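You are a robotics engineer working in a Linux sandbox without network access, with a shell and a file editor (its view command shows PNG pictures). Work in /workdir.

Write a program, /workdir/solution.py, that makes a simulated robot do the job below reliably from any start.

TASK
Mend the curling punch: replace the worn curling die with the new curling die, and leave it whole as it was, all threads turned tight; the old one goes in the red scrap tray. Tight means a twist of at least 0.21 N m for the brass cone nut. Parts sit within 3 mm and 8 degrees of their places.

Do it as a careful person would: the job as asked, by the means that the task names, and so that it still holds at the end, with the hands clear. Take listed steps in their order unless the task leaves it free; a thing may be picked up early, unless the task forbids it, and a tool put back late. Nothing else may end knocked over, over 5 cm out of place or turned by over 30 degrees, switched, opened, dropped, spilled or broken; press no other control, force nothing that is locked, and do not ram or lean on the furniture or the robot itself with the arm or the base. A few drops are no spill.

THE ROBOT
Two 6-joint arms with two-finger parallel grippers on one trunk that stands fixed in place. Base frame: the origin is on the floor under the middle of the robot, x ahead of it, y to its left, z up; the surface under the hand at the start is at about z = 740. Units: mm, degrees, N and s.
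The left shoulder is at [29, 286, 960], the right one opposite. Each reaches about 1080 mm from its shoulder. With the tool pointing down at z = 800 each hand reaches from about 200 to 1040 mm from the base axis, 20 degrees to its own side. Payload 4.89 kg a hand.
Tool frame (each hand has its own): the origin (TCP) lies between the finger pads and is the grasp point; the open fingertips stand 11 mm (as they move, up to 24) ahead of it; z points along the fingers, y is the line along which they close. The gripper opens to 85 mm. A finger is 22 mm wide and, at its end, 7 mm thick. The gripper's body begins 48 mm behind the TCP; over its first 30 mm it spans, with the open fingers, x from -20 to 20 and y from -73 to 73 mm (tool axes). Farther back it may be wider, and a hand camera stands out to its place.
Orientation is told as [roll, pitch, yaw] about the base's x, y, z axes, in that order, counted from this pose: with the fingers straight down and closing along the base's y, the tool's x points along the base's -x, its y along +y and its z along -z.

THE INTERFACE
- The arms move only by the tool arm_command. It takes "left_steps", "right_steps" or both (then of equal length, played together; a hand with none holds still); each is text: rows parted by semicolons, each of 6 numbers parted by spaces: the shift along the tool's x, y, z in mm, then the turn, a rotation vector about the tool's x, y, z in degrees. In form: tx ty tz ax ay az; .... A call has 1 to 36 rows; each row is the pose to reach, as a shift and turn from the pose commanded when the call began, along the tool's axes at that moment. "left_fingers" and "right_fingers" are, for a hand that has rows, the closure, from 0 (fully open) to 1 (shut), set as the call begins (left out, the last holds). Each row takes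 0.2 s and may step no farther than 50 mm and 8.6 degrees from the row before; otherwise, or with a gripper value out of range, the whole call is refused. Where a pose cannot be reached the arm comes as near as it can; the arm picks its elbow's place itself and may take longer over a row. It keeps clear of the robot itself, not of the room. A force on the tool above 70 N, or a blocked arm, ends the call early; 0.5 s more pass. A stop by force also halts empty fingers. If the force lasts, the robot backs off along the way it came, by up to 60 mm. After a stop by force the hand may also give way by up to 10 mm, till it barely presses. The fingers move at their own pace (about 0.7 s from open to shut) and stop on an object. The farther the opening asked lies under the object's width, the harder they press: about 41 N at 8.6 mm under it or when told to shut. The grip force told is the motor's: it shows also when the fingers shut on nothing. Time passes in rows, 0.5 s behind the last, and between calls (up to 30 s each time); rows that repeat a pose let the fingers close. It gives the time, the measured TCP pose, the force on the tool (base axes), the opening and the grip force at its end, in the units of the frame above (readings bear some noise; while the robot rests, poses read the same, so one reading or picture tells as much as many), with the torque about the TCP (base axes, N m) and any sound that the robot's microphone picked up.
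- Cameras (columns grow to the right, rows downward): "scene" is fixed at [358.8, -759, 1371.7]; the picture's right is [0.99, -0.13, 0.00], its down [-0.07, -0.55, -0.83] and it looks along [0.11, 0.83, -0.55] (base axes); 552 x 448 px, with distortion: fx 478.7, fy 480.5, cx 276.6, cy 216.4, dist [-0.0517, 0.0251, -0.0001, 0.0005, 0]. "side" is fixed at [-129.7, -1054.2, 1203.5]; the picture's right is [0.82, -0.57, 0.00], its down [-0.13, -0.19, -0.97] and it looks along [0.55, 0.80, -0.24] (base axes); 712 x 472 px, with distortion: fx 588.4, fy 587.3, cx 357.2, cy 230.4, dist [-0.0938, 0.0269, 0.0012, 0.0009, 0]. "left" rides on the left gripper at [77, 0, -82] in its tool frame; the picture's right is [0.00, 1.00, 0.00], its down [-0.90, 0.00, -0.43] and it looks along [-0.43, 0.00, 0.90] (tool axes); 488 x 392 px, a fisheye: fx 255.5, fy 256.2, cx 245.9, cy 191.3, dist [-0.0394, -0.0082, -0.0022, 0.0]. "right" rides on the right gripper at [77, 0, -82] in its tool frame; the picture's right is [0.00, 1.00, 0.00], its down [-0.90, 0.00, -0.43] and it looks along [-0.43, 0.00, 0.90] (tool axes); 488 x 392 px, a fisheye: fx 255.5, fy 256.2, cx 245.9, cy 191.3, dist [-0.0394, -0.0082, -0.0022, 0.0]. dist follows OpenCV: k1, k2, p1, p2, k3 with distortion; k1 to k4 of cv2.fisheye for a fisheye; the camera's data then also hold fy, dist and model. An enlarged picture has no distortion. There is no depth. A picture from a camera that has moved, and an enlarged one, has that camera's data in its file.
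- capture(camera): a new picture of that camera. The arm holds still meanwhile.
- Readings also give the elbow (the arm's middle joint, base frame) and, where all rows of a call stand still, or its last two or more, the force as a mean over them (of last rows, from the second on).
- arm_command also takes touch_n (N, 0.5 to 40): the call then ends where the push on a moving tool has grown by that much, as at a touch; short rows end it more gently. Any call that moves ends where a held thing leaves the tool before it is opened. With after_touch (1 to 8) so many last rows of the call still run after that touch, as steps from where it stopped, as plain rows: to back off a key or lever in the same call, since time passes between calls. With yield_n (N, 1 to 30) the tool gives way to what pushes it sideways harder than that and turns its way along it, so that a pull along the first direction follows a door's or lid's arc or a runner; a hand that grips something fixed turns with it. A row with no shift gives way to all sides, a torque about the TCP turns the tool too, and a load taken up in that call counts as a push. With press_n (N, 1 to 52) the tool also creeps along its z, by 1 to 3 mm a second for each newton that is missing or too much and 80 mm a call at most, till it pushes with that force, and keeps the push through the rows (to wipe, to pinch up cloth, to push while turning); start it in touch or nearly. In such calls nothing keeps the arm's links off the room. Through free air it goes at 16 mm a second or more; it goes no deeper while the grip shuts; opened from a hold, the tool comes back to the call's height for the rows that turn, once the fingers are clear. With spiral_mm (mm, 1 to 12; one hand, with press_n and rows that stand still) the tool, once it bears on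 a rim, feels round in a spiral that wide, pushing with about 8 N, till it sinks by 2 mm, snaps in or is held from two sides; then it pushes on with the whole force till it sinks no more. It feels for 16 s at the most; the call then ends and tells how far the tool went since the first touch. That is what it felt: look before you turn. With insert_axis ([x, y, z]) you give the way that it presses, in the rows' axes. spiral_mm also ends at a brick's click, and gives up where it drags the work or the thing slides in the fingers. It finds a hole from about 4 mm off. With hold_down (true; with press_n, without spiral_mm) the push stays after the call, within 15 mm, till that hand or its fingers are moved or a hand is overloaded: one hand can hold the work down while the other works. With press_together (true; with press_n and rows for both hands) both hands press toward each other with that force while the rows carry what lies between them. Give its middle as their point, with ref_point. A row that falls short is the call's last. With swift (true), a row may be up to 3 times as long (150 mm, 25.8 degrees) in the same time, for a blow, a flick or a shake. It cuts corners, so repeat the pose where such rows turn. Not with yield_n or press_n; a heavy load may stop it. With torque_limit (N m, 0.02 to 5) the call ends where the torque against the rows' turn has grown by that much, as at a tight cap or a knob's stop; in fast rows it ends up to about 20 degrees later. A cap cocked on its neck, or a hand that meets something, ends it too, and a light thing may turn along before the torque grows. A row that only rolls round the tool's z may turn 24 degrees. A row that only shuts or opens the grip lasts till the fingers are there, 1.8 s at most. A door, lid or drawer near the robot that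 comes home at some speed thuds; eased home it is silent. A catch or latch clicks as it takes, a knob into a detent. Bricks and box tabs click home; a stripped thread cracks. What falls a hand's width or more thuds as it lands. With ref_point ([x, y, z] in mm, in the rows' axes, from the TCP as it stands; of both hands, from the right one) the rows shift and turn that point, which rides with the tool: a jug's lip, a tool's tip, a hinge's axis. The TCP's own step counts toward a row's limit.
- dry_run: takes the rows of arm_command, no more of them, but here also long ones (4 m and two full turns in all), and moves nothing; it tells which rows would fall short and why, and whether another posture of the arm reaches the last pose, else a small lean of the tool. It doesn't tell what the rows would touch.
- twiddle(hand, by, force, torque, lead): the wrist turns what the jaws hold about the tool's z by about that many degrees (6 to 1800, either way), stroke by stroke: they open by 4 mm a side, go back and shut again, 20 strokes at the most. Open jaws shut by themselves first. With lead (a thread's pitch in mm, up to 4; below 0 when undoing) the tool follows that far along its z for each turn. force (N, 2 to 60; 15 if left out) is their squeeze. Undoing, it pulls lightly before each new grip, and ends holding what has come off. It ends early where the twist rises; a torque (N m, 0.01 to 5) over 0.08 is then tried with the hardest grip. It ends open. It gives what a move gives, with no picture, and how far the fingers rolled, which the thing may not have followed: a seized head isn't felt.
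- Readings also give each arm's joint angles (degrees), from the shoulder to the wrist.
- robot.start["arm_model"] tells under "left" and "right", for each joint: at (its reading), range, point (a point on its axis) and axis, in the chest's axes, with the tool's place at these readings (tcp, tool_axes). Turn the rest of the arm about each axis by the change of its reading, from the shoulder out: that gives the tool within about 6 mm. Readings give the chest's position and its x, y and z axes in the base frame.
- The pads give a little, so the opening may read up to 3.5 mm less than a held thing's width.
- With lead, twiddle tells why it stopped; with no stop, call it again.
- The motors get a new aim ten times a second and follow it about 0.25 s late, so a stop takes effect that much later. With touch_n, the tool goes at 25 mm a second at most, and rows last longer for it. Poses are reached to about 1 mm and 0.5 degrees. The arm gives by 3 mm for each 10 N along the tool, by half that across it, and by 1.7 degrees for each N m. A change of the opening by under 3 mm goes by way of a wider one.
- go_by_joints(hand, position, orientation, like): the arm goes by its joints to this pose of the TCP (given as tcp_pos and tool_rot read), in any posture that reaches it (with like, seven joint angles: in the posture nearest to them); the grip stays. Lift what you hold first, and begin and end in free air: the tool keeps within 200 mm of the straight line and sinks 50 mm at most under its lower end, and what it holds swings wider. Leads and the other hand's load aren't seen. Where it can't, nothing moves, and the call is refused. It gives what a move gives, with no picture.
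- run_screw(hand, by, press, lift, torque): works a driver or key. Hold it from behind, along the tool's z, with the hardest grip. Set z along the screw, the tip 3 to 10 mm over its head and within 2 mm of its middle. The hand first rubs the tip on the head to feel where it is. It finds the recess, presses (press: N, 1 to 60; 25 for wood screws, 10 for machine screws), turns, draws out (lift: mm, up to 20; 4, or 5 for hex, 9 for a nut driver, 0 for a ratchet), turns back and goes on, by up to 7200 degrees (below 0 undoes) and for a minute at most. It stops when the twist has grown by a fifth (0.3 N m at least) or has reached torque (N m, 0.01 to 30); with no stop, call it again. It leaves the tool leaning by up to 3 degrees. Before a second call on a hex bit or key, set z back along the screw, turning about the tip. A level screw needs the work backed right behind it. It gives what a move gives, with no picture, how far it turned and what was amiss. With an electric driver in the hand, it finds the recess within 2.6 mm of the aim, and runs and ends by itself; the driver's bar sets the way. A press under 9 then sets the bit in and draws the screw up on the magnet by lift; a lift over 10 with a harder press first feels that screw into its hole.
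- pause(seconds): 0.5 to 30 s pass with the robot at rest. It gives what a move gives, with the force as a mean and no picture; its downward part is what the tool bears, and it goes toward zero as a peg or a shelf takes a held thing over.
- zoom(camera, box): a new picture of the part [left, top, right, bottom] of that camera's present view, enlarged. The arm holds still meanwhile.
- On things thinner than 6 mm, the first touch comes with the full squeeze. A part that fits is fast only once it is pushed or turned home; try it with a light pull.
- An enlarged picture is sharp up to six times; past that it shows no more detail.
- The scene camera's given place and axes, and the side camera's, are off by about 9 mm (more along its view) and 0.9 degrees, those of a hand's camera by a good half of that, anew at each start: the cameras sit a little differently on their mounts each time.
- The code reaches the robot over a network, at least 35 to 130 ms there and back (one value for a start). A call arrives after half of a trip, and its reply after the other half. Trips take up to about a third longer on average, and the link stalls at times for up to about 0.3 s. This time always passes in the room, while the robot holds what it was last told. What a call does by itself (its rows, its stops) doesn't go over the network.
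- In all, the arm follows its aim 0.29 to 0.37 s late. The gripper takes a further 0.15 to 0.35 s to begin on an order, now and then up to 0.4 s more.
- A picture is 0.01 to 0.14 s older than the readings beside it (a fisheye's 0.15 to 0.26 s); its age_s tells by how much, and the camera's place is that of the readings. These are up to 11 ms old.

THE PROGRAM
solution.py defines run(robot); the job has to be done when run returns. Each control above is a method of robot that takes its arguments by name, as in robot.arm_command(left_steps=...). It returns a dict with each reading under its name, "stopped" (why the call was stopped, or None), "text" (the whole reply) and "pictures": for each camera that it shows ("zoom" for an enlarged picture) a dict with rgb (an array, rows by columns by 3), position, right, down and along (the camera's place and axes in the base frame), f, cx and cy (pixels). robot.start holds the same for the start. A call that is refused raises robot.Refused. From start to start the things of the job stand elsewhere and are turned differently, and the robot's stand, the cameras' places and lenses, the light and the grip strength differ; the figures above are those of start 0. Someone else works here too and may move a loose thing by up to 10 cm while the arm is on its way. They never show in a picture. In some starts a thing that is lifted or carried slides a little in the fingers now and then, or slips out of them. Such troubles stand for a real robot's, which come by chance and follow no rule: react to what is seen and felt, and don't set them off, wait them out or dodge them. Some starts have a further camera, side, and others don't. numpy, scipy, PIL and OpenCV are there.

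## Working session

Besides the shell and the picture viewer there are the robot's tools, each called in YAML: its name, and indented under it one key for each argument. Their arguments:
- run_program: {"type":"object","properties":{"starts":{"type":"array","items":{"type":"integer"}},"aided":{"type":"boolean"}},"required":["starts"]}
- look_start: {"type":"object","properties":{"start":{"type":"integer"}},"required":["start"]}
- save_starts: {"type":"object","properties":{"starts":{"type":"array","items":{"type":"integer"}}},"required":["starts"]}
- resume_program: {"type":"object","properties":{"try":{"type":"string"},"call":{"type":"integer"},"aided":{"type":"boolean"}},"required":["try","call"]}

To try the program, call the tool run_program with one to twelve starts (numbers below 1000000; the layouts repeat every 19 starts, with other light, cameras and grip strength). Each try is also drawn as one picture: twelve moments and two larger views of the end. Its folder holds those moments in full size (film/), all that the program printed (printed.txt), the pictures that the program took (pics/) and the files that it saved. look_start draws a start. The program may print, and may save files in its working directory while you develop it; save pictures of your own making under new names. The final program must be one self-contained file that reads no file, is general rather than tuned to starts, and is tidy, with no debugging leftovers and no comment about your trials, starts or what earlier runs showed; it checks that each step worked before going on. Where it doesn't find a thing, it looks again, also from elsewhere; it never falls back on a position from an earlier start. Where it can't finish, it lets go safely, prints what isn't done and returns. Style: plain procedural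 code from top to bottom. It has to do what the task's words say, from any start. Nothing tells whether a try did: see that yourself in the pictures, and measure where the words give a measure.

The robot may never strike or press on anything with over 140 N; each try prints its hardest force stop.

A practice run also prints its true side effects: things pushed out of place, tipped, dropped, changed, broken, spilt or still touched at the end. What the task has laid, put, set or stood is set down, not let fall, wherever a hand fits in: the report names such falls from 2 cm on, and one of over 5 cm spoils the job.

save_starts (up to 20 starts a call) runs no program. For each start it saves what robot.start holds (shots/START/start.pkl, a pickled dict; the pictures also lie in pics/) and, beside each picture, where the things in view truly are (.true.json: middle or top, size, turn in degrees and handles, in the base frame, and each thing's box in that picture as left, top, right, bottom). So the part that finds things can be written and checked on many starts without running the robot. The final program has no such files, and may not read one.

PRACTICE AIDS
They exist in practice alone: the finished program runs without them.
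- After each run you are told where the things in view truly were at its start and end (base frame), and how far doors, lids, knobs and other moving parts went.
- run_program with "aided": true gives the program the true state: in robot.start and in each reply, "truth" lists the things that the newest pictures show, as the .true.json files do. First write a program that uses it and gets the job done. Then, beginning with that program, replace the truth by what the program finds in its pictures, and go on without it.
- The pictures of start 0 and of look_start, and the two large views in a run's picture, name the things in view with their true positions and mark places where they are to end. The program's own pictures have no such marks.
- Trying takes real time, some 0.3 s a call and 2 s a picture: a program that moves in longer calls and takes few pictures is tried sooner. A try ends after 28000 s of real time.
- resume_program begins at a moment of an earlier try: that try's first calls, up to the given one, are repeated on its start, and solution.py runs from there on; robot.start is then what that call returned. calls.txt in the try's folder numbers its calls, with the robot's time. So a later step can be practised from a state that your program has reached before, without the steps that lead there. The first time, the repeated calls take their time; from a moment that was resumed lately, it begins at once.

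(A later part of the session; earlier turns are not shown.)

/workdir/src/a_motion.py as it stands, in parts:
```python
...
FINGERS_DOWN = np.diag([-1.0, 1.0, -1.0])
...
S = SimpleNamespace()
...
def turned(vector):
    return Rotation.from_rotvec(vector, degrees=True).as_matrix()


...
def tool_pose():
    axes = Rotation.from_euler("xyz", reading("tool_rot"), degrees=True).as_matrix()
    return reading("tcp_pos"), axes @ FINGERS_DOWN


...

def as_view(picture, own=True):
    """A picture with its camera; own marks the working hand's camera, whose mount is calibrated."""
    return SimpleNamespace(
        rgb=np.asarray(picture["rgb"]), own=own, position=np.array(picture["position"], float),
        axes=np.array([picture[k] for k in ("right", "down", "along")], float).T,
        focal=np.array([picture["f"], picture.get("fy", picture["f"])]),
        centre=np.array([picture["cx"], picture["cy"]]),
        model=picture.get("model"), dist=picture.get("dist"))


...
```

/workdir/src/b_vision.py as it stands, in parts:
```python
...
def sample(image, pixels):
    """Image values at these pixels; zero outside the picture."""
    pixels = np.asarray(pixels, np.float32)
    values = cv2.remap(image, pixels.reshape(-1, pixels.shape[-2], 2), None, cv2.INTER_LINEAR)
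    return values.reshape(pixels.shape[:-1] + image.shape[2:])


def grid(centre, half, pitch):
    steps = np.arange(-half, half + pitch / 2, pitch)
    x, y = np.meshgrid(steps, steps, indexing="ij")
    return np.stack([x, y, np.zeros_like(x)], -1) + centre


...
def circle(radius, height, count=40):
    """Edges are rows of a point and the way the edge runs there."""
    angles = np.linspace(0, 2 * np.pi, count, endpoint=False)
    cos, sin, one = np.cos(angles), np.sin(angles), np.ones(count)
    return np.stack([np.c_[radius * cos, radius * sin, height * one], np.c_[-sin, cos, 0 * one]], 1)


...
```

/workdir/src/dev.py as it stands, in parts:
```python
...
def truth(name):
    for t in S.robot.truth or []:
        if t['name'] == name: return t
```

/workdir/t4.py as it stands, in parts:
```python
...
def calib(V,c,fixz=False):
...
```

View /workdir/pics/m.png

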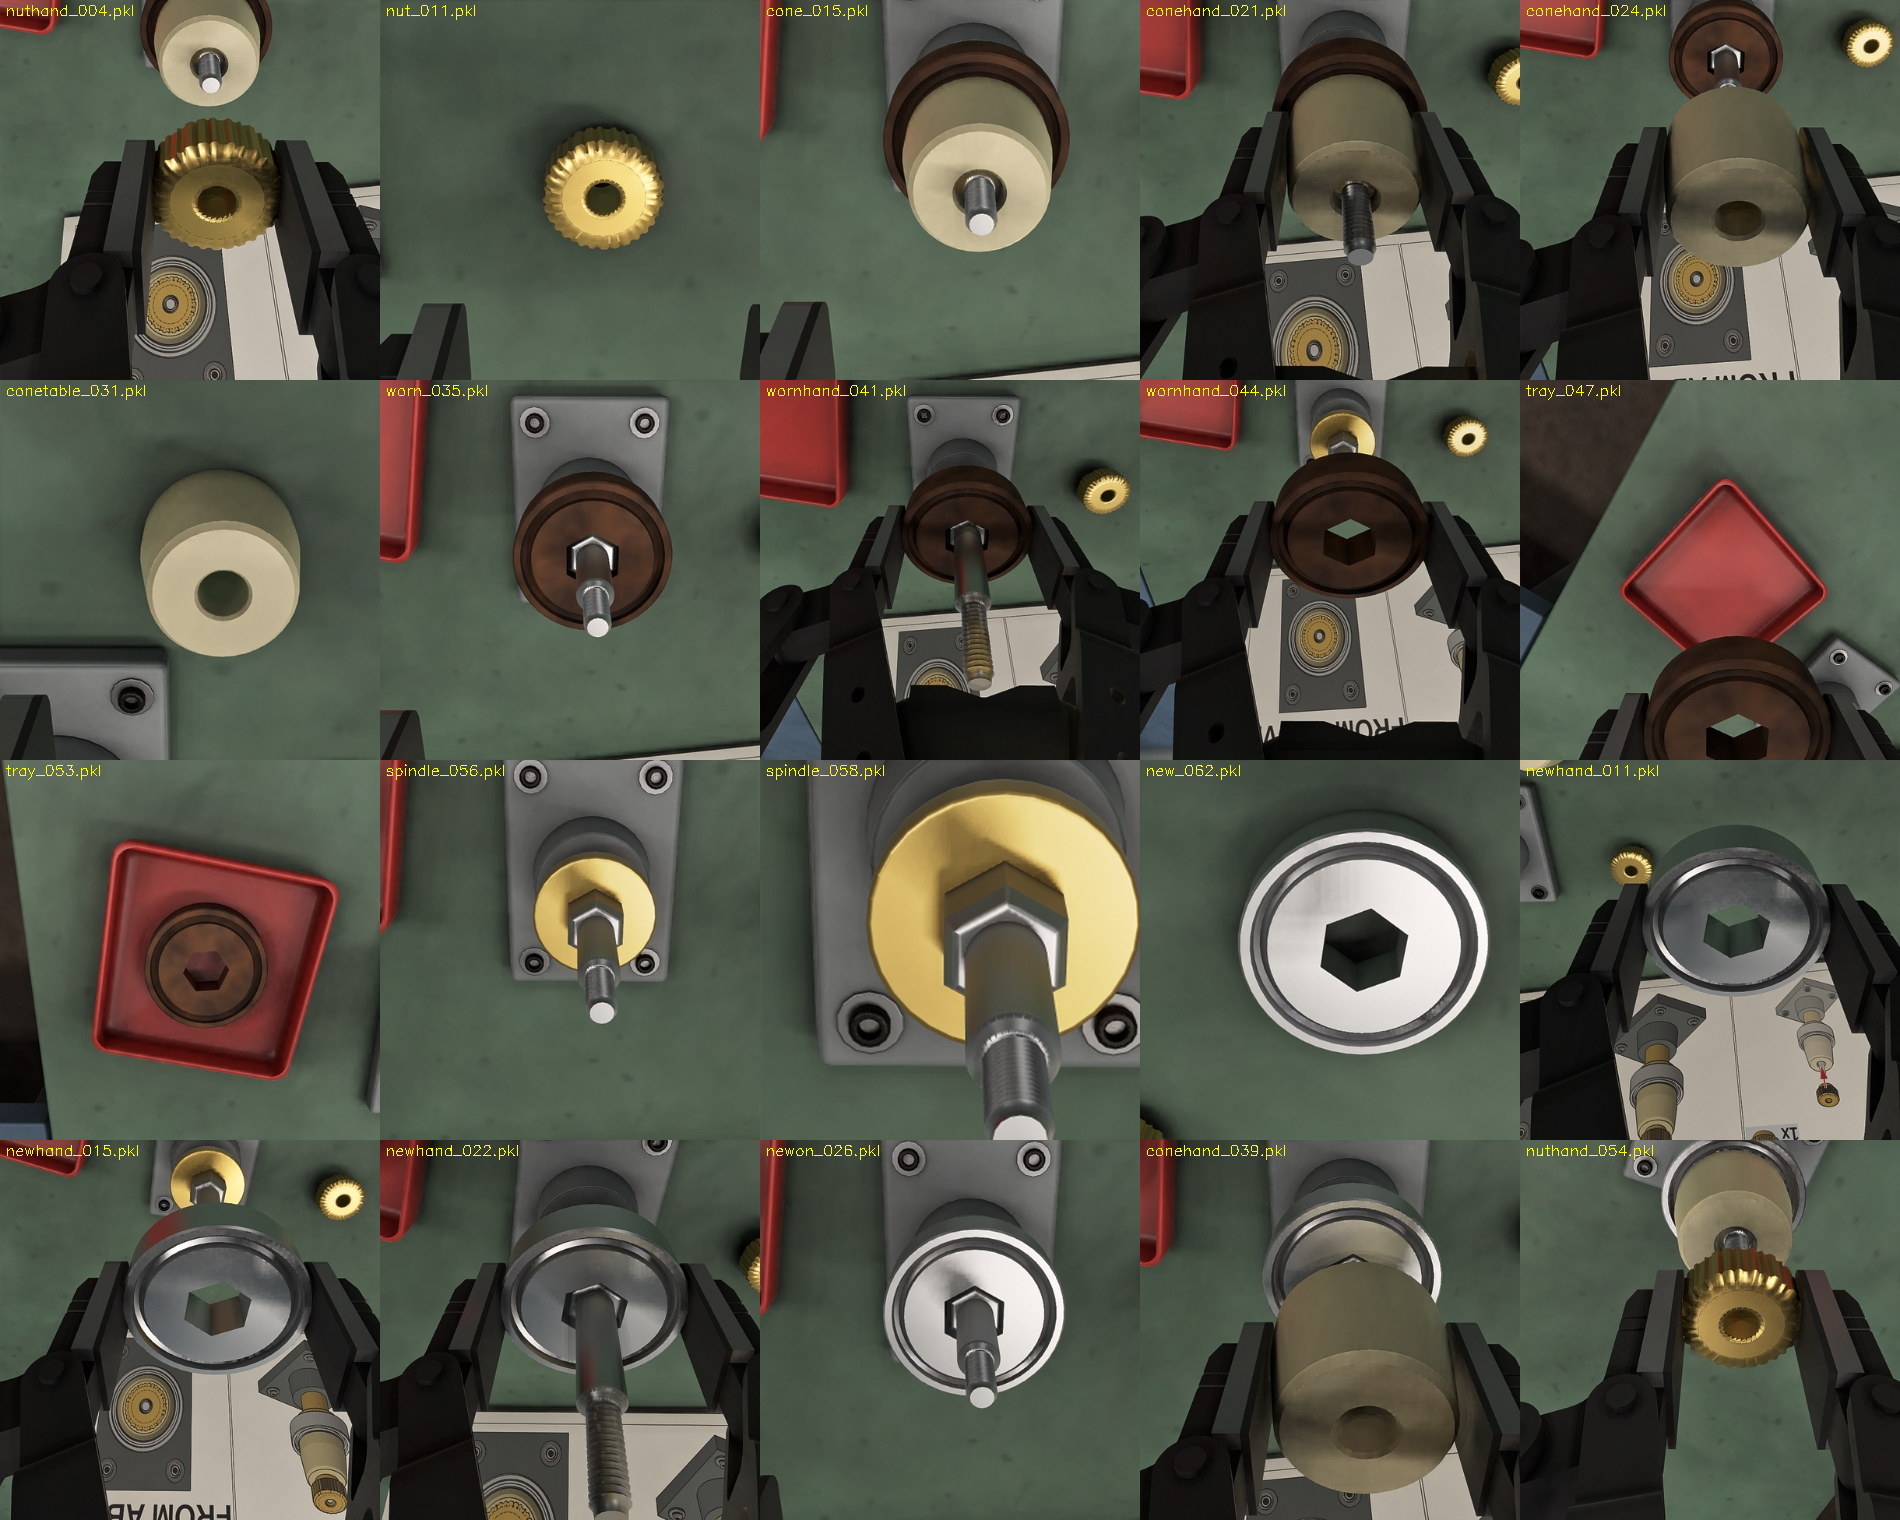

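```bash
cd /workdir; python3 - <<'E'
import re
s=open('src/a_motion.py').read()
old=s[s.index('def as_view'):]
new='''def as_view(picture, own=False):
    """A picture with its camera; own marks the working hand's camera, which is placed by the TCP."""
    view = SimpleNamespace(
        rgb=np.asarray(picture["rgb"]), own=own, position=np.array(picture["position"], float),
        axes=np.array([picture[k] for k in ("right", "down", "along")], float).T,
        focal=np.array([picture["f"], picture.get("fy", picture["f"])]),
        centre=np.array([picture["cx"], picture["cy"]]),
        model=picture.get("model"), dist=picture.get("dist"))
    if own:
        view.tool = tool_pose()
        view.position = hand_camera().position
    return view


def hand_camera():
    """The working hand's wide view as it would be taken now, without a new picture."""
    view = as_view(S.robot.start["pictures"][S.hand])
    first_axes = Rotation.from_euler("xyz", S.robot.start[S.hand + "_tool_rot"], degrees=True).as_matrix()
    place, axes = tool_pose()
    carry = axes @ (first_axes @ FINGERS_DOWN).T
    view.position = place + carry @ (view.position - S.robot.start[S.hand + "_tcp_pos"])
    view.axes, view.own = carry @ view.axes, True
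    return view


def project(view, points, mount=None):
    """The pixels of these points; mount is the shift and turn by which the hand's camera is off."""
    position, axes = view.position, view.axes
    if view.own:
        mount = S.mount if mount is None else mount
        position, axes = position + axes @ mount[:3], axes @ turned(mount[3:])
    local = (np.asarray(points, float) - position) @ axes
    flat = local[..., :2] / np.maximum(local[..., 2:], 1e-3)
    radius = np.maximum(np.linalg.norm(flat, axis=-1, keepdims=True), 1e-9)
    if view.model == "fisheye":
        angle = np.arctan(radius)
        flat = flat / radius * angle * (1 + sum(k * angle ** (2 * i + 2) for i, k in enumerate(view.dist)))
    elif view.model:
        square = np.minimum(radius, 1.0) ** 2
        flat = flat * (1 + view.dist[0] * square + view.dist[1] * square ** 2)
    return flat * view.focal + view.centre


def settle():
    """Pictures lag behind the readings, so rest before taking one."""
    if S.reply is not S.rested:
        S.reply = S.rested = S.robot.pause(seconds=0.5)


def wide_view():
    settle()
    return as_view(S.robot.capture(camera=S.hand)["pictures"][S.hand], own=True)


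def close_view(point, radius):
    """An enlarged picture of what lies within radius of the point."""
    settle()
    camera = hand_camera()
    size = np.array(camera.rgb.shape[1::-1])
    half = np.clip(radius * camera.focal[0] / np.linalg.norm(point - camera.position), 30, 150)
    middle = np.clip(project(camera, point), half, size - half)
    box = [int(v) for v in np.r_[middle - half, middle + half]]
    return as_view(S.robot.zoom(camera=S.hand, box=box)["pictures"]["zoom"], own=True)
'''
open('src/a_motion.py','w').write(s.replace(old,new))
E
cat > ana.py <<'E'
import pickle,glob,sys,os,re
import numpy as np
for f in sorted(glob.glob('/workdir/src/[a-h]_*.py')): exec(compile(open(f).read(),f,'exec'))
np.set_printoptions(precision=2,suppress=True,linewidth=180)
S.mount=np.zeros(6); S.table=740.
def log(*a): pass
_st={}
def start_of(f):
    n=int(re.search(r'start(\d+)',f).group(1)); d=os.path.dirname(f)
    p=d+'/start.pkl' if os.path.exists(d+'/start.pkl') else '/workdir/shots/%d/start.pkl'%n
    if p not in _st: _st[p]=pickle.load(open(p,'rb'))
    return _st[p]
def load(f,state=True):
    d=pickle.load(open(f,'rb')); S.robot=SimpleNamespace(start=start_of(f))
    if isinstance(d,tuple):
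        S.hand='left'; p,R=d[2]
        S.reply={'left_tcp_pos':p,'left_tool_rot':Rotation.from_matrix(R@FINGERS_DOWN.T).as_euler('xyz',degrees=True)}
        v=as_view(d[0],True); v.truth={t['name']:t for t in d[3] or []}
    else:
        S.reply=d['reply']; S.hand=d['hand']; v=as_view(d['pic'],d.get('camera',d['hand'])==d['hand']); v.truth={t['name']:t for t in d['truth'] or []}; v.who=d['who']; v.mount=d['mount']; v.reply=d['reply']
        if state and d.get('state'): S.__dict__.update(d['state'])
    v.file=f
    return v
def save(ims,out,cols=4):
    ims=[np.clip(i,0,255).astype(np.uint8) for i in ims]; ims=[np.dstack([i]*3) if i.ndim==2 else i for i in ims]
    h=max(i.shape[0] for i in ims); w=max(i.shape[1] for i in ims); rows=(len(ims)+cols-1)//cols
    W=np.zeros((h*rows,w*cols,3),np.uint8)
    for k,i in enumerate(ims): W[h*(k//cols):h*(k//cols)+i.shape[0],w*(k%cols):w*(k%cols)+i.shape[1]]=i
    cv2.imwrite(out,W[...,::-1])
def draw(v,edges,col=(255,0,255),im=None):
    im=v.rgb.copy() if im is None else im
    for u in project(v,edges[:,0] if edges.ndim==3 else edges): cv2.circle(im,(int(round(u[0])),int(round(u[1]))),1,col,-1)
    return im
E
python3 t4.py
```

```text
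[668. -18. 868.]
mount [-0.48  1.47 -4.26 -0.03  0.04  0.06] stud [668.38 -17.99 868.6 ] res 0.13 r [3.02 3.02 3.02 2.98 3.02 3.   3.02] 0.9996962 0.989846959853535
[385. -90. 868.]
mount [  0.31  -0.89 -10.22   0.1    0.19   0.07] stud [385.14 -89.96 868.65] res 0.12 r [3.01 3.02 3.01 3.01 3.01 2.98 3.01] 1.0 0.9796431967588415
[485. 110. 868.]
mount [ 1.4   1.4   0.94 -0.09 -0.25 -0.11] stud [484.87 110.12 868.25] res 0.18 r [3.06 3.03 3.04 3.01 3.07 3.07 3.02] 0.990019 0.9717512267617942
[385.  10. 868.]
mount [-0.42  1.1  -8.23  0.25 -0.17 -0.05] stud [385.05  10.1  868.66] res 0.08 r [3.03 2.99 2.97 2.97 3.01 3.02 2.95] 0.9808648 0.9400200791929467
mount [-6.85 -1.5   7.28 -0.32 -0.12  0.15] stud [384.87  10.19 868.  ] res 0.31 r [3.03 3.   2.99 3.01 3.04 3.02 3.03 3.  ] 0.9997339 0.9746612452179051
```

```bash
cd /workdir; cat > t6.py <<'E'
from ana import *
from t4 import calib
V=[load(f) for f in sorted(glob.glob('runs/003_start7/z_*.pkl'))[:8]]
calib(V,np.array([385,10,868.5]),False); M7=S.mount.copy()
def rect(v,c,half,axes=np.eye(3)):
    g=grid(np.zeros(3),half,half/190)@axes.T+c
    im=sample(v.rgb,project(v,g)).copy()
    k=190/half
    for r in range(5,int(half),5): 
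        for a in range(0,360,45): cv2.circle(im,(int(190+r*k*np.cos(np.radians(a))),int(190+r*k*np.sin(np.radians(a)))),1,(255,0,255),-1)
    return im
ims=[]
for f,name,h,half in (('007_start7/nut_011','brass cone nut',9,20),('007_start7/nuthand_004','brass cone nut',9,20),('008_start7/nuthand_054','brass cone nut',9,20),('007_start7/conetable_031','nylon pilot cone',17,30),('007_start7/conehand_024','nylon pilot cone',17,30),('008_start7/conehand_039','nylon pilot cone',17,30),('007_start7/new_062','new curling die',8,35),('008_start7/newhand_011','new curling die',8,35),('007_start7/wornhand_044','worn curling die',8,35),('007_start7/spindle_058',None,0,25)):
    v=load('runs/'+f+'.pkl')
    c=np.array(v.truth[name]['centre'])+[0,0,h] if name else np.array([385,10,815.])
    print(f,c,v.tool[0],v.truth[name]['tilt'] if name else '')
    ims.append(rect(v,c,half))
save(ims,'pics/m.png',5)
E
python3 t6.py
```

```text
mount [-6.86  0.05  4.05 -0.32 -0.11  0.15] stud [384.87  10.18 871.59] res 0.31 r [3.03 3.   2.99 3.01 3.04 3.02 3.02 3.  ] 0.9997254 0.9746546870410479
007_start7/nut_011 [401. 111. 758.] [401.  108.5 838.5] 0
007_start7/nuthand_004 [385.   9. 928.] [384.9   8.9 938.5] 0
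008_start7/nuthand_054 [386.  10. 890.] [385.4  10.6 902. ] 0
007_start7/conetable_031 [300.  60. 774.] [298.5  59.3 848.3] 0
007_start7/conehand_024 [385.  10. 917.] [385.4   9.5 909.8] 0
008_start7/conehand_039 [383.  10. 881.] [384.7   9.8 874.4] 1
007_start7/new_062 [331. 179. 756.] [331.8 181.1 828.7] 0
008_start7/newhand_011 [331. 179. 899.] [331.3 179.2 905.1] 0
007_start7/wornhand_044 [383.  10. 891.] [383.    9.7 897.4] 1
007_start7/spindle_058 [385.  10. 815.] [384.2   9.4 930.8] 
```

View /workdir/pics/m.png

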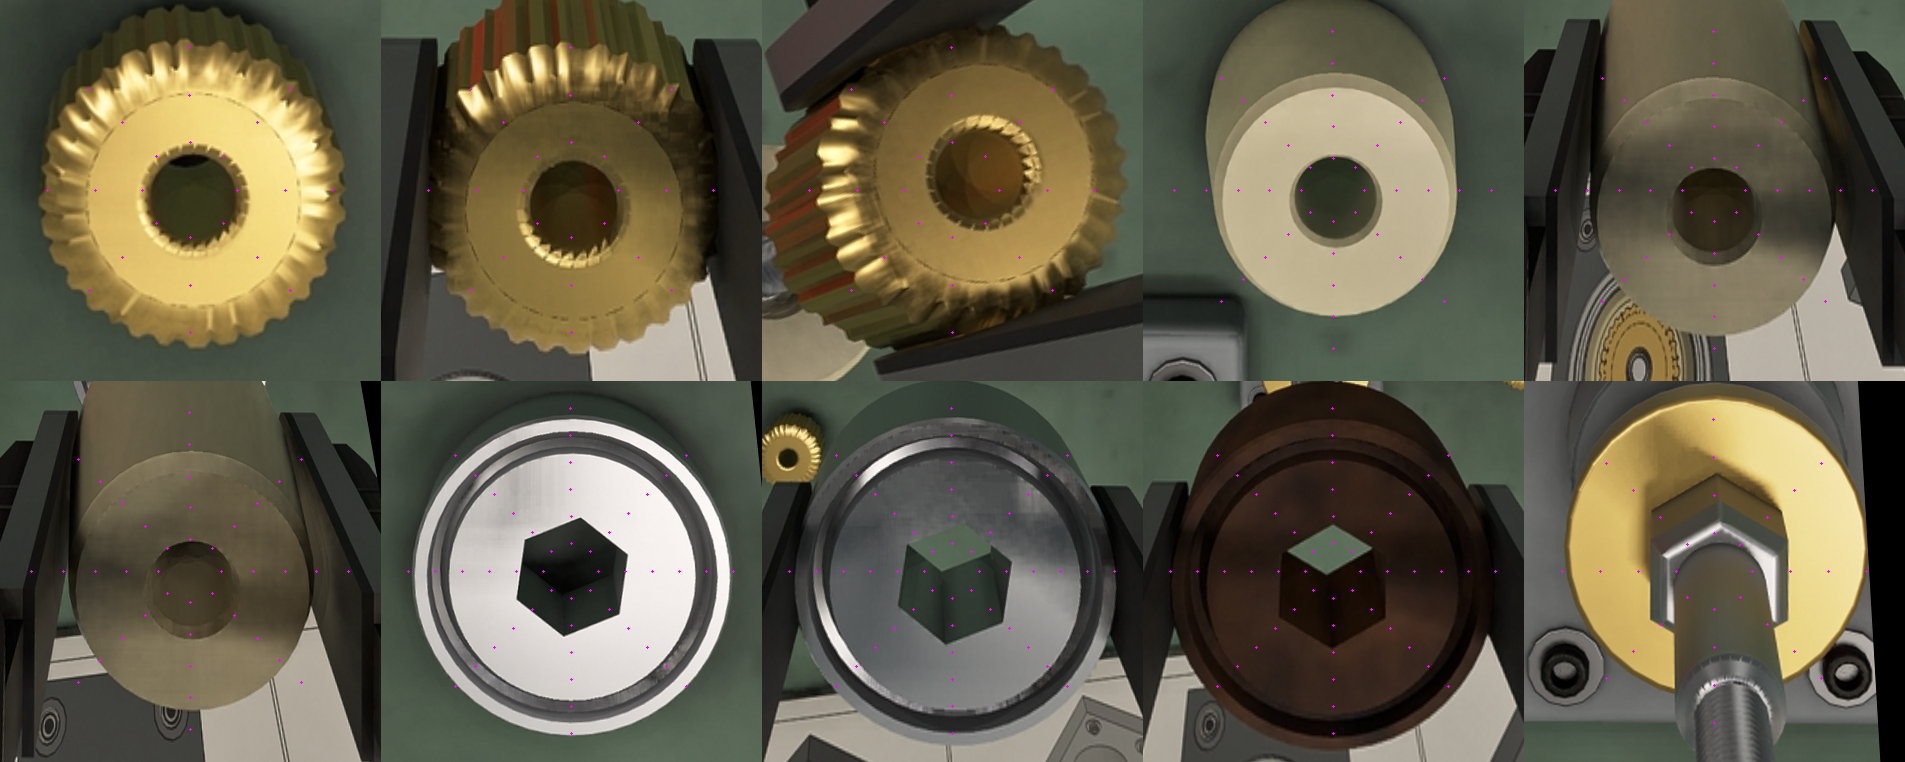

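```bash
cd /workdir; cat base.py | head -120; for r in 005 006 009 010 011; do echo "=== $r"; sed -n '/^def run/,$p' runs/${r}_start7/solution.py; done
```

```text
import numpy as np, cv2, pickle
from scipy.spatial.transform import Rotation as Rot
DOWN=np.diag([-1.,1,-1])
class S: pass
def rot(yaw,pitch=0,roll=0):
    return Rot.from_euler('xyz',[roll,pitch,yaw],degrees=True).as_matrix()@DOWN
def note(r,tag=''):
    S.last.update({k:v for k,v in r.items() if k not in('pictures',)})
    h=S.hand
    extra=[l for l in r['text'].split('\n') if not l.startswith(('left_','right_','chest','clock','left joints','right joints'))]
    print(f"#{S.robot._n} {tag} t={r.get('clock')} p={r.get(h+'_tcp_pos')} r={r.get(h+'_tool_rot')} F={r.get(h+'_ft_force')} T={r.get(h+'_ft_torque')} w={r.get(h+'_grip_width')} g={r.get(h+'_gripper_force')} j7={r.get(h+'_joint angles',[0])[-1]} {'STOP' if r['stopped'] else ''}",' '.join(extra)[:130])
    return r
def pose(h=None):
    h=h or S.hand
    a=S.last[h+'_tool_rot']
    return np.array(S.last[h+'_tcp_pos']),rot(a[2],a[1],a[0])
def rows(p,R,h=None,step=40,turn=8,hold=0):
    p0,R0=pose(h)
    d=R0.T@(np.array(p,float)-p0); w=Rot.from_matrix(R0.T@R).as_rotvec(degrees=True)
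    n=max(1,int(np.ceil(max(np.linalg.norm(d)/step,np.linalg.norm(w)/turn))))
    L=[np.r_[d,w]*(i+1)/n for i in range(n)]
    L+= [L[-1]]*hold
    return '; '.join(' '.join('%.3f'%x for x in l) for l in L)
def move(p,R,h=None,fingers=None,step=40,turn=8,hold=0,tag='move',**kw):
    h=h or S.hand
    a={h+'_steps':rows(p,R,h,step,turn,hold)}
    if fingers is not None:a[h+'_fingers']=fingers
    return note(S.robot.arm_command(**a,**kw),tag)
def grip(f,n=1):
    h=S.hand
    return note(S.robot.arm_command(**{h+'_steps':'; '.join(['0 0 0 0 0 0']*n),h+'_fingers':f}),'grip')
def project(pic,P):
    d=np.array(P,float)-pic['position']
    c=np.stack([d@pic['right'],d@pic['down'],d@pic['along']],-1).reshape(-1,3)
    K=np.array([[pic['f'],0,pic['cx']],[0,pic.get('fy',pic['f']),pic['cy']],[0,0,1]])
    if pic.get('model')=='fisheye':
        return cv2.fisheye.projectPoints(c[None],np.zeros(3),np.zeros(3),K,np.array(pic['dist'],float))[0].reshape(-1,2)
    return cv2.projectPoints(c,np.zeros(3),np.zeros(3),K,np.array(pic.get('dist',np.zeros(5)),float))[0].reshape(-1,2)
def look(P,rad,tag='z'):
    h=S.hand
    pic=S.robot.capture(camera=h)['pictures'][h]
    u=project(pic,P)[0]; s=rad*pic['f']/np.linalg.norm(P-pic['position'])
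    box=[int(max(0,u[0]-s*1.25)),int(max(0,u[1]-s)),int(min(488,u[0]+s*1.25)),int(min(392,u[1]+s))]
    r=S.robot.zoom(camera=h,box=box)
    S.last['truth']=r.get('truth');print('#',S.robot._n,'zoom',fmt(r))
    pickle.dump((r['pictures']['zoom'],pic,pose(),r.get('truth')),open(f'{tag}_{S.robot._n:03d}.pkl','wb'))
    return r
def truth(name):
    for t in S.last['truth']:
        if t['name']==name: return t
def init(robot,hand='left'):
    S.robot=robot;S.hand=hand;S.last=dict(robot.start)

def settle(p,R,**kw):
    move(p,R,**kw)
    for i in range(2):
        if np.linalg.norm(pose()[0]-p)>0.35: move(p,R,tag='fix')
def tips(w): return 11+np.sqrt(57.15**2-(w/2-4.9)**2)-43
def shut(w): return 1-w/85.4
def spin(deg,dz,n=None,tag='spin',hold=2,**kw):
    n=n or int(np.ceil(abs(deg)/20))
    L=[(0,0,-dz*(i+1)/n,0,0,-deg*(i+1)/n) for i in range(n)]
    L+=[L[-1]]*hold
    return note(S.robot.arm_command(**{S.hand+'_steps':'; '.join(' '.join('%.3f'%x for x in l) for l in L)},**kw),tag)
def tr():
    r=S.robot.capture(camera=S.hand);print('   ',fmt(r))

def fmt(r): return ' | '.join('%s %d %d %d y%d t%d'%(t['name'][:5],*t['centre'],t['yaw'],t['tilt']) for t in r.get('truth',[]) if 'cone' in t['name'] or 'die' in t['name'])
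def down(z,touch=4,step=2):
    p,R=pose()
    return move([p[0],p[1],z],R,step=step,touch_n=touch,tag='down')
=== 005
def run(robot):
    init(robot)
    P=np.array([385,10,861.])
    spin(-180,0)
    z=881
    for i in range(11):
        settle([385,10,z],rot(-180+0),fingers=shut(42)) if 0 else None
        p,R=pose(); settle([385,10,z],rot(S.last['left_tool_rot'][2]))
        grip(1)
        if i==0:
            for k in range(4): spin(5,0)
            spin(280,0.8)
        else: spin(300,0.83)
        z+=0.83
        p,R=pose()
        r=move(p+[0,0,2.5],R,hold=3,tag='pull')
        tr()
        if abs(r['left_ft_force'][2])<2: break
        spin(0,-2.5,n=1)
        grip(shut(42))
        spin(-300,0,hold=0)
    p,R=pose()
    move(p+[0,0,30],R,step=5)
    look(P,60)
=== 006
def run(robot):
    init(robot)
    P=np.array([385,10,861.])
    move([385,10,940],rot(0))
    look(np.array([385,10,920.]),35,'nuthand')
    move([400,110,940],rot(0))
    move([400,110,778],rot(0))
    down(760)
    grip(shut(50))
    move([400,110,840],rot(0))
    look(np.array([400,110,755.]),40,'nut')
    move([400,110,930],rot(0),fingers=shut(62))
    move([385,10,930],rot(0))
    look(np.array([385,10,850.]),40,'cone')
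    settle([385,10,845],rot(0))
    grip(1)
    look(np.array([385,10,840.]),40,'conehand')
    move([385,10,910],rot(0),step=5,touch_n=15)
    look(np.array([385,10,900.]),40,'conehand')
    move([300,60,910],rot(0))
    move([300,60,777],rot(0))
    down(760)
    grip(shut(62))
    move([300,60,850],rot(0))
    look(np.array([300,60,760.]),40,'conetable')
    move([300,60,930],rot(0),fingers=shut(76))
    move([385,10,930],rot(0))
    look(np.array([385,10,830.]),50,'worn')
    settle([385,10,824],rot(0))
    grip(1)
    look(np.array([385,10,818.]),50,'wornhand')
    move([385,10,900],rot(0),step=5,touch_n=15)
    look(np.array([385,10,890.]),45,'wornhand')
    move([352,-114,900],rot(35))
    look(np.array([352,-114,744.]),90,'tray')
    move([352,-114,776],rot(35))
    down(760)
    grip(shut(68))
    move([352,-114,930],rot(0))
    look(np.array([352,-114,744.]),70,'tray')
    move([385,10,930],rot(0),fingers=0)
    look(np.array([385,10,830.]),45,'spindle')
    look(np.array([385,10,812.]),20,'spindle')
    move([331,179,930],rot(0))
    move([331,179,830],rot(0))
    look(np.array([331,179,756.]),35,'new')
=== 009
def run(robot):
    init(robot)
    spin(15,0)
    for i in range(12):
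        r=spin(-300,0,hold=2,press_n=5,torque_limit=0.12,tag='in')
        tr()
        if r['stopped']: break
        p,R=pose()
        grip(shut(42))
        spin(300,0,hold=0,tag='back')
        move([385,10,p[2]],rot(S.last['left_tool_rot'][2]))
        grip(1)
    for k in range(14):
        spin(-2,0,n=1,hold=3,tag='tight')
    tr()
    grip(shut(42))
    move([385,10,930],rot(0))
    def cmd(t,tag):
        r=robot.arm_command(left_steps=t);print(tag,r['left_tcp_pos'],r['left_tool_rot'])
    for k in range(4): cmd('0 0 0.01 0 0 0','tiny')
    for k in range(6): cmd('0 0 %g 0 0 0'%((-1)**k*0.3),'0.3')
    for k in range(6): cmd('0 0 %g 0 0 0'%((-1)**k*2),'2')
    for k in range(6): cmd('; '.join(['0 0 %g 0 0 0'%((-1)**k*2)]*6),'2hold')
    for k in range(6): cmd('0 0 %g 0 0 0'%((-1)**k*-30),'30')
    for k in range(6): cmd('; '.join('0 0 %g 0 0 0'%((-1)**k*-3*j) for j in range(1,11)),'30slow')
=== 010
def run(robot):
    init(robot)
    for k in range(22):
        r=spin(-5,0,n=2,hold=3,tag='tight')
        if 'crack' in r['text']: break
    tr()
    print(r['text'][-700:])
=== 011
def run(robot):
    init(robot)
    def yaw():
        r=robot.capture(camera='left'); print('    ',[(t['name'][:5],t['yaw']) for t in r['truth'] if 'cone' in t['name']])
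    for lim in (0.15,0.2,0.25,0.3,0.35,0.4,0.5,0.6,0.8):
        grip(shut(42))
        move([385,10,878],rot(50),turn=20)
        grip(1)
        r=spin(-36,0,n=18,hold=0,torque_limit=lim,tag='lim%g'%lim)
        yaw()
        if 'crack' in r['text']: break
    grip(shut(42))
    for t in (0.3,0.5):
        move([385,10,878],rot(50),turn=20)
        r=note(robot.twiddle(hand='left',by=90,force=40,torque=t,lead=1),'tw')
        yaw()
    move([385,10,878],rot(0),turn=20)
    grip(1)
    for k in range(14):
        spin(4,0,n=4,hold=0,tag='loose')
    yaw()
```

```bash
cd /workdir; tail -c 3500 runs/009_start7/printed.txt; echo ------; tail -c 3500 runs/011_start7/printed.txt
```

```text
=[0.8, -0.7, 0.1] T=[-0.02, 0.03, 0.21] w=30.3 g=34.6 j7=87.6  
#48 tight t=358.4 p=[385.1, 9.9, 878.7] r=[0.0, 0.0, 48.7] F=[0.3, -0.1, -0.5] T=[0.11, 0.02, 0.09] w=30.3 g=34.8 j7=85.5  
#49 tight t=359.9 p=[385.1, 9.9, 878.7] r=[0.0, 0.0, 46.9] F=[0.6, 0.8, 0.5] T=[0.07, 0.17, 0.16] w=30.3 g=35.0 j7=83.7  
#50 tight t=361.4 p=[385.1, 9.9, 878.7] r=[0.0, 0.0, 44.9] F=[-1.9, 1.1, 3.3] T=[0.03, 0.06, 0.13] w=30.3 g=34.9 j7=81.6  
#51 tight t=362.9 p=[385.1, 9.9, 878.7] r=[0.0, 0.0, 42.9] F=[-1.4, 0.5, 1.4] T=[-0.09, -0.18, 0.17] w=30.3 g=34.6 j7=79.6  
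#52 tight t=364.4 p=[385.1, 9.9, 878.7] r=[0.0, 0.0, 40.9] F=[0.4, -0.5, 1.0] T=[-0.12, -0.21, 0.16] w=30.3 g=35.5 j7=77.6  
#53 tight t=366.1 p=[385.1, 9.9, 878.7] r=[0.0, 0.0, 38.7] F=[0.7, -0.5, 0.0] T=[-0.04, -0.06, 0.23] w=30.3 g=34.8 j7=75.4  
#54 tight t=367.6 p=[385.1, 9.9, 878.7] r=[0.0, 0.0, 36.9] F=[1.1, -1.2, 0.5] T=[-0.04, -0.15, 0.18] w=30.3 g=34.7 j7=73.7  
#55 tight t=369.1 p=[385.1, 9.9, 878.7] r=[0.0, 0.0, 35.0] F=[1.0, 0.0, -0.1] T=[-0.06, -0.17, 0.21] w=30.3 g=34.5 j7=71.7  
#56 tight t=370.6 p=[385.1, 9.9, 878.7] r=[0.0, 0.0, 32.7] F=[-0.5, -0.6, -0.3] T=[-0.19, -0.17, 0.2] w=30.3 g=34.8 j7=69.5  
#57 tight t=372.1 p=[385.1, 9.9, 878.7] r=[0.0, 0.0, 31.0] F=[0.2, 0.6, 1.0] T=[0.15, 0.02, 0.24] w=30.3 g=35.2 j7=67.7  
#58 tight t=373.6 p=[385.2, 9.9, 878.6] r=[0.0, 0.0, 29.1] F=[-0.1, 1.1, 1.8] T=[0.07, 0.13, 0.31] w=30.3 g=34.9 j7=65.8  
#59 tight t=375.1 p=[385.2, 10.0, 878.6] r=[0.0, 0.0, 26.9] F=[1.8, -1.2, 0.2] T=[0.15, 0.05, 0.18] w=30.3 g=35.4 j7=63.7  
#60 tight t=376.6 p=[385.3, 10.0, 878.6] r=[0.0, -0.1, 25.1] F=[-1.0, 1.5, 1.6] T=[-0.01, 0.11, 0.33] w=30.3 g=35.3 j7=61.9  
    new c 385 10 810 y-151 t0 | nylon 385 10 835 y-92 t0 | brass 385 10 861 y105 t0 | worn  352 -115 752 y-55 t0
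#62 grip t=378.0 p=[385.3, 10.0, 878.6] r=[0.0, 0.0, 24.5] F=[0.7, 0.0, -0.1] T=[-0.01, -0.01, 0.03] w=41.5 g=0.1 j7=61.3  
#63 move t=379.5 p=[384.1, 10.1, 930.2] r=[0.0, -0.1, -0.1] F=[0.1, 0.3, 0.9] T=[0.02, 0.0, 0.0] w=41.5 g=0.1 j7=36.7  
tiny [384.1, 10.2, 929.9] [0.1, -0.1, -0.1]
tiny [384.1, 10.2, 929.9] [0.1, -0.1, -0.1]
tiny [384.1, 10.2, 929.9] [0.1, -0.1, -0.1]
tiny [384.1, 10.2, 929.9] [0.1, -0.1, -0.1]
0.3 [384.1, 10.2, 929.9] [0.1, -0.1, -0.1]
0.3 [384.1, 10.2, 929.9] [0.1, -0.1, -0.1]
0.3 [384.1, 10.2, 929.9] [0.1, -0.1, -0.1]
0.3 [384.7, 10.6, 929.9] [0.1, -0.1, -0.1]
0.3 [384.7, 10.6, 929.9] [0.1, -0.1, -0.1]
0.3 [384.7, 10.6, 929.9] [0.1, -0.1, -0.1]
2 [384.8, 10.8, 927.7] [0.1, -0.1, -0.1]
2 [383.8, 9.7, 930.6] [0.1, -0.1, -0.1]
2 [384.4, 9.9, 928.7] [0.1, -0.1, -0.1]
2 [385.1, 10.4, 930.3] [0.0, -0.1, -0.1]
2 [384.8, 10.5, 928.5] [0.1, -0.1, -0.1]
2 [384.9, 10.5, 930.6] [0.1, -0.1, -0.1]
2hold [385.5, 9.8, 928.8] [0.1, -0.1, -0.1]
2hold [385.0, 10.2, 930.4] [0.1, -0.1, -0.1]
2hold [384.7, 10.2, 928.4] [0.1, -0.1, -0.1]
2hold [385.2, 10.2, 930.5] [0.1, -0.1, -0.1]
2hold [385.2, 10.1, 928.5] [0.1, -0.1, -0.1]
2hold [384.9, 9.9, 930.4] [0.1, -0.1, -0.1]
30 [384.4, 10.6, 959.4] [0.1, -0.1, -0.1]
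30 [384.4, 9.2, 931.0] [0.1, -0.1, -0.1]
30 [383.0, 9.3, 961.5] [0.1, -0.1, -0.1]
30 [383.9, 8.2, 931.2] [0.1, -0.1, -0.1]
30 [384.0, 9.5, 961.9] [0.0, -0.1, -0.1]
30 [383.7, 7.9, 931.4] [0.1, -0.1, -0.1]
30slow [385.0, 10.0, 959.1] [0.1, -0.1, -0.1]
30slow [385.0, 9.7, 930.1] [0.1, -0.1, -0.1]
30slow [384.9, 9.6, 960.2] [0.1, -0.1, -0.1]
30slow [384.6, 9.9, 931.1] [0.1, -0.1, -0.1]
30slow [384.7, 9.7, 960.2] [0.1, -0.1, -0.1]
30slow [384.8, 9.3, 930.5] [0.1, -0.1, -0.1]
------
('nylon', -92.0), ('brass', 90.0)]
#42 grip t=409.1 p=[385.4, 10.1, 878.2] r=[0.0, 0.1, 14.0] F=[-0.1, 0.7, -0.3] T=[0.03, 0.03, 0.05] w=41.5 g=0.1 j7=50.7  
#43 move t=410.1 p=[385.4, 10.1, 878.1] r=[0.0, 0.1, 50.2] F=[-0.4, 0.7, 0.1] T=[0.0, 0.01, -0.01] w=41.5 g=0.0 j7=86.9  
#44 grip t=412.1 p=[385.2, 10.2, 878.2] r=[0.1, 0.1, 50.1] F=[-1.3, 1.4, -0.4] T=[-0.19, -0.2, 0.04] w=31.1 g=34.9 j7=86.8  
#45 lim0.8 t=417.2 p=[384.9, 10.0, 877.7] r=[-0.1, 0.1, 14.4] F=[-1.1, 0.4, 0.0] T=[-0.09, -0.02, 0.18] w=31.1 g=35.0 j7=51.1  
     [('nylon', -92.0), ('brass', 89.0)]
#47 grip t=418.6 p=[384.9, 10.0, 877.8] r=[-0.1, 0.1, 13.8] F=[-0.7, -0.1, 0.2] T=[0.0, 0.01, -0.02] w=41.7 g=0.0 j7=50.5  
#48 move t=419.7 p=[384.9, 10.0, 877.8] r=[0.0, 0.0, 50.3] F=[0.0, -0.3, 0.0] T=[0.01, 0.01, 0.04] w=41.7 g=0.1 j7=87.1  
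#49 tw t=433.4 p=[385.0, 9.9, 876.7] r=[0.0, 0.0, 49.0] F=[0.6, 0.8, -0.5] T=[0.0, -0.03, 0.01] w=46.7 g=0.0 j7=85.7 STOP fingers rolled: 0.0 strokes: 2 stopped: the twist at the wrist rose to the torque asked for
     [('nylon', -92.0), ('brass', 89.0)]
#51 move t=434.4 p=[385.1, 10.1, 878.8] r=[0.0, 0.0, 50.0] F=[0.3, 0.4, 0.5] T=[-0.02, 0.0, -0.01] w=46.7 g=0.1 j7=86.7  
#52 tw t=451.8 p=[385.3, 10.1, 878.7] r=[0.0, 0.0, 26.8] F=[-0.2, -0.6, -0.3] T=[0.0, -0.02, 0.02] w=46.7 g=0.0 j7=63.5 STOP fingers rolled: 55.0 strokes: 2 stopped: the twist at the wrist rose to the torque asked for
     [('nylon', -93.0), ('brass', 88.0)]
#54 move t=452.9 p=[384.6, 9.5, 877.6] r=[0.0, 0.0, 0.2] F=[0.1, -0.5, 0.1] T=[-0.03, -0.01, -0.01] w=46.7 g=0.0 j7=37.1  
#55 grip t=454.9 p=[384.7, 10.0, 877.6] r=[0.1, 0.0, 0.2] F=[0.3, 2.3, -0.2] T=[-0.01, 0.05, -0.02] w=30.9 g=34.6 j7=37.0  
#56 loose t=457.3 p=[384.6, 10.0, 877.1] r=[0.0, 0.1, 4.1] F=[0.4, 0.0, -2.7] T=[0.06, 0.07, -0.08] w=30.9 g=35.3 j7=40.9  
#57 loose t=459.7 p=[384.6, 9.8, 877.1] r=[0.0, 0.2, 8.1] F=[-0.4, -0.7, -3.2] T=[-0.18, -0.05, -0.16] w=30.3 g=35.0 j7=44.8  
#58 loose t=461.2 p=[384.5, 9.8, 877.2] r=[0.0, 0.3, 11.6] F=[-0.2, -0.3, -4.2] T=[0.0, -0.05, -0.32] w=30.3 g=34.9 j7=48.3  
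#59 loose t=462.7 p=[384.7, 9.8, 877.4] r=[0.1, 0.1, 15.4] F=[-1.4, 0.0, -4.1] T=[-0.01, 0.03, -0.42] w=30.8 g=34.7 j7=52.2  
#60 loose t=464.2 p=[384.7, 9.8, 877.5] r=[0.0, 0.1, 19.5] F=[-0.5, 1.0, -2.1] T=[0.06, 0.14, -0.4] w=30.8 g=34.5 j7=56.2  
#61 loose t=465.7 p=[384.7, 9.8, 877.5] r=[0.0, 0.1, 23.5] F=[-2.1, 1.2, 0.2] T=[0.06, 0.1, -0.27] w=30.8 g=34.6 j7=60.3  
#62 loose t=467.2 p=[384.7, 9.7, 877.6] r=[0.0, 0.2, 27.5] F=[-2.1, 1.0, 0.1] T=[-0.06, -0.04, -0.33] w=30.8 g=35.1 j7=64.2  
#63 loose t=468.7 p=[384.8, 9.8, 877.6] r=[0.0, 0.3, 31.5] F=[-4.7, -1.2, 0.8] T=[-0.06, -0.01, -0.32] w=30.8 g=34.8 j7=68.1  
#64 loose t=470.2 p=[384.8, 9.7, 877.6] r=[0.0, 0.1, 35.6] F=[-2.9, -3.1, 0.5] T=[-0.05, 0.05, -0.32] w=30.8 g=34.9 j7=72.3  
#65 loose t=471.7 p=[384.8, 9.7, 877.6] r=[0.0, 0.1, 39.7] F=[1.9, -1.2, -1.5] T=[0.08, 0.21, -0.21] w=30.8 g=34.7 j7=76.5  
#66 loose t=473.2 p=[384.8, 9.7, 877.6] r=[0.1, 0.2, 43.7] F=[2.2, -1.0, -3.0] T=[0.04, 0.18, -0.24] w=30.8 g=35.3 j7=80.4  
#67 loose t=474.8 p=[384.8, 9.7, 877.6] r=[0.1, 0.2, 47.6] F=[-2.2, 1.8, -0.5] T=[-0.08, -0.05, -0.2] w=30.8 g=34.4 j7=84.4  
#68 loose t=476.3 p=[384.9, 9.7, 877.6] r=[0.2, 0.2, 51.7] F=[0.8, -0.2, -1.9] T=[0.1, -0.12, -0.2] w=30.8 g=34.8 j7=88.4  
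#69 loose t=477.8 p=[384.9, 9.6, 877.6] r=[0.2, 0.2, 55.7] F=[0.8, -0.3, -0.9] T=[0.12, -0.13, -0.13] w=30.8 g=34.9 j7=92.4  
     [('nylon', -89.0), ('brass', 129.0)]
```

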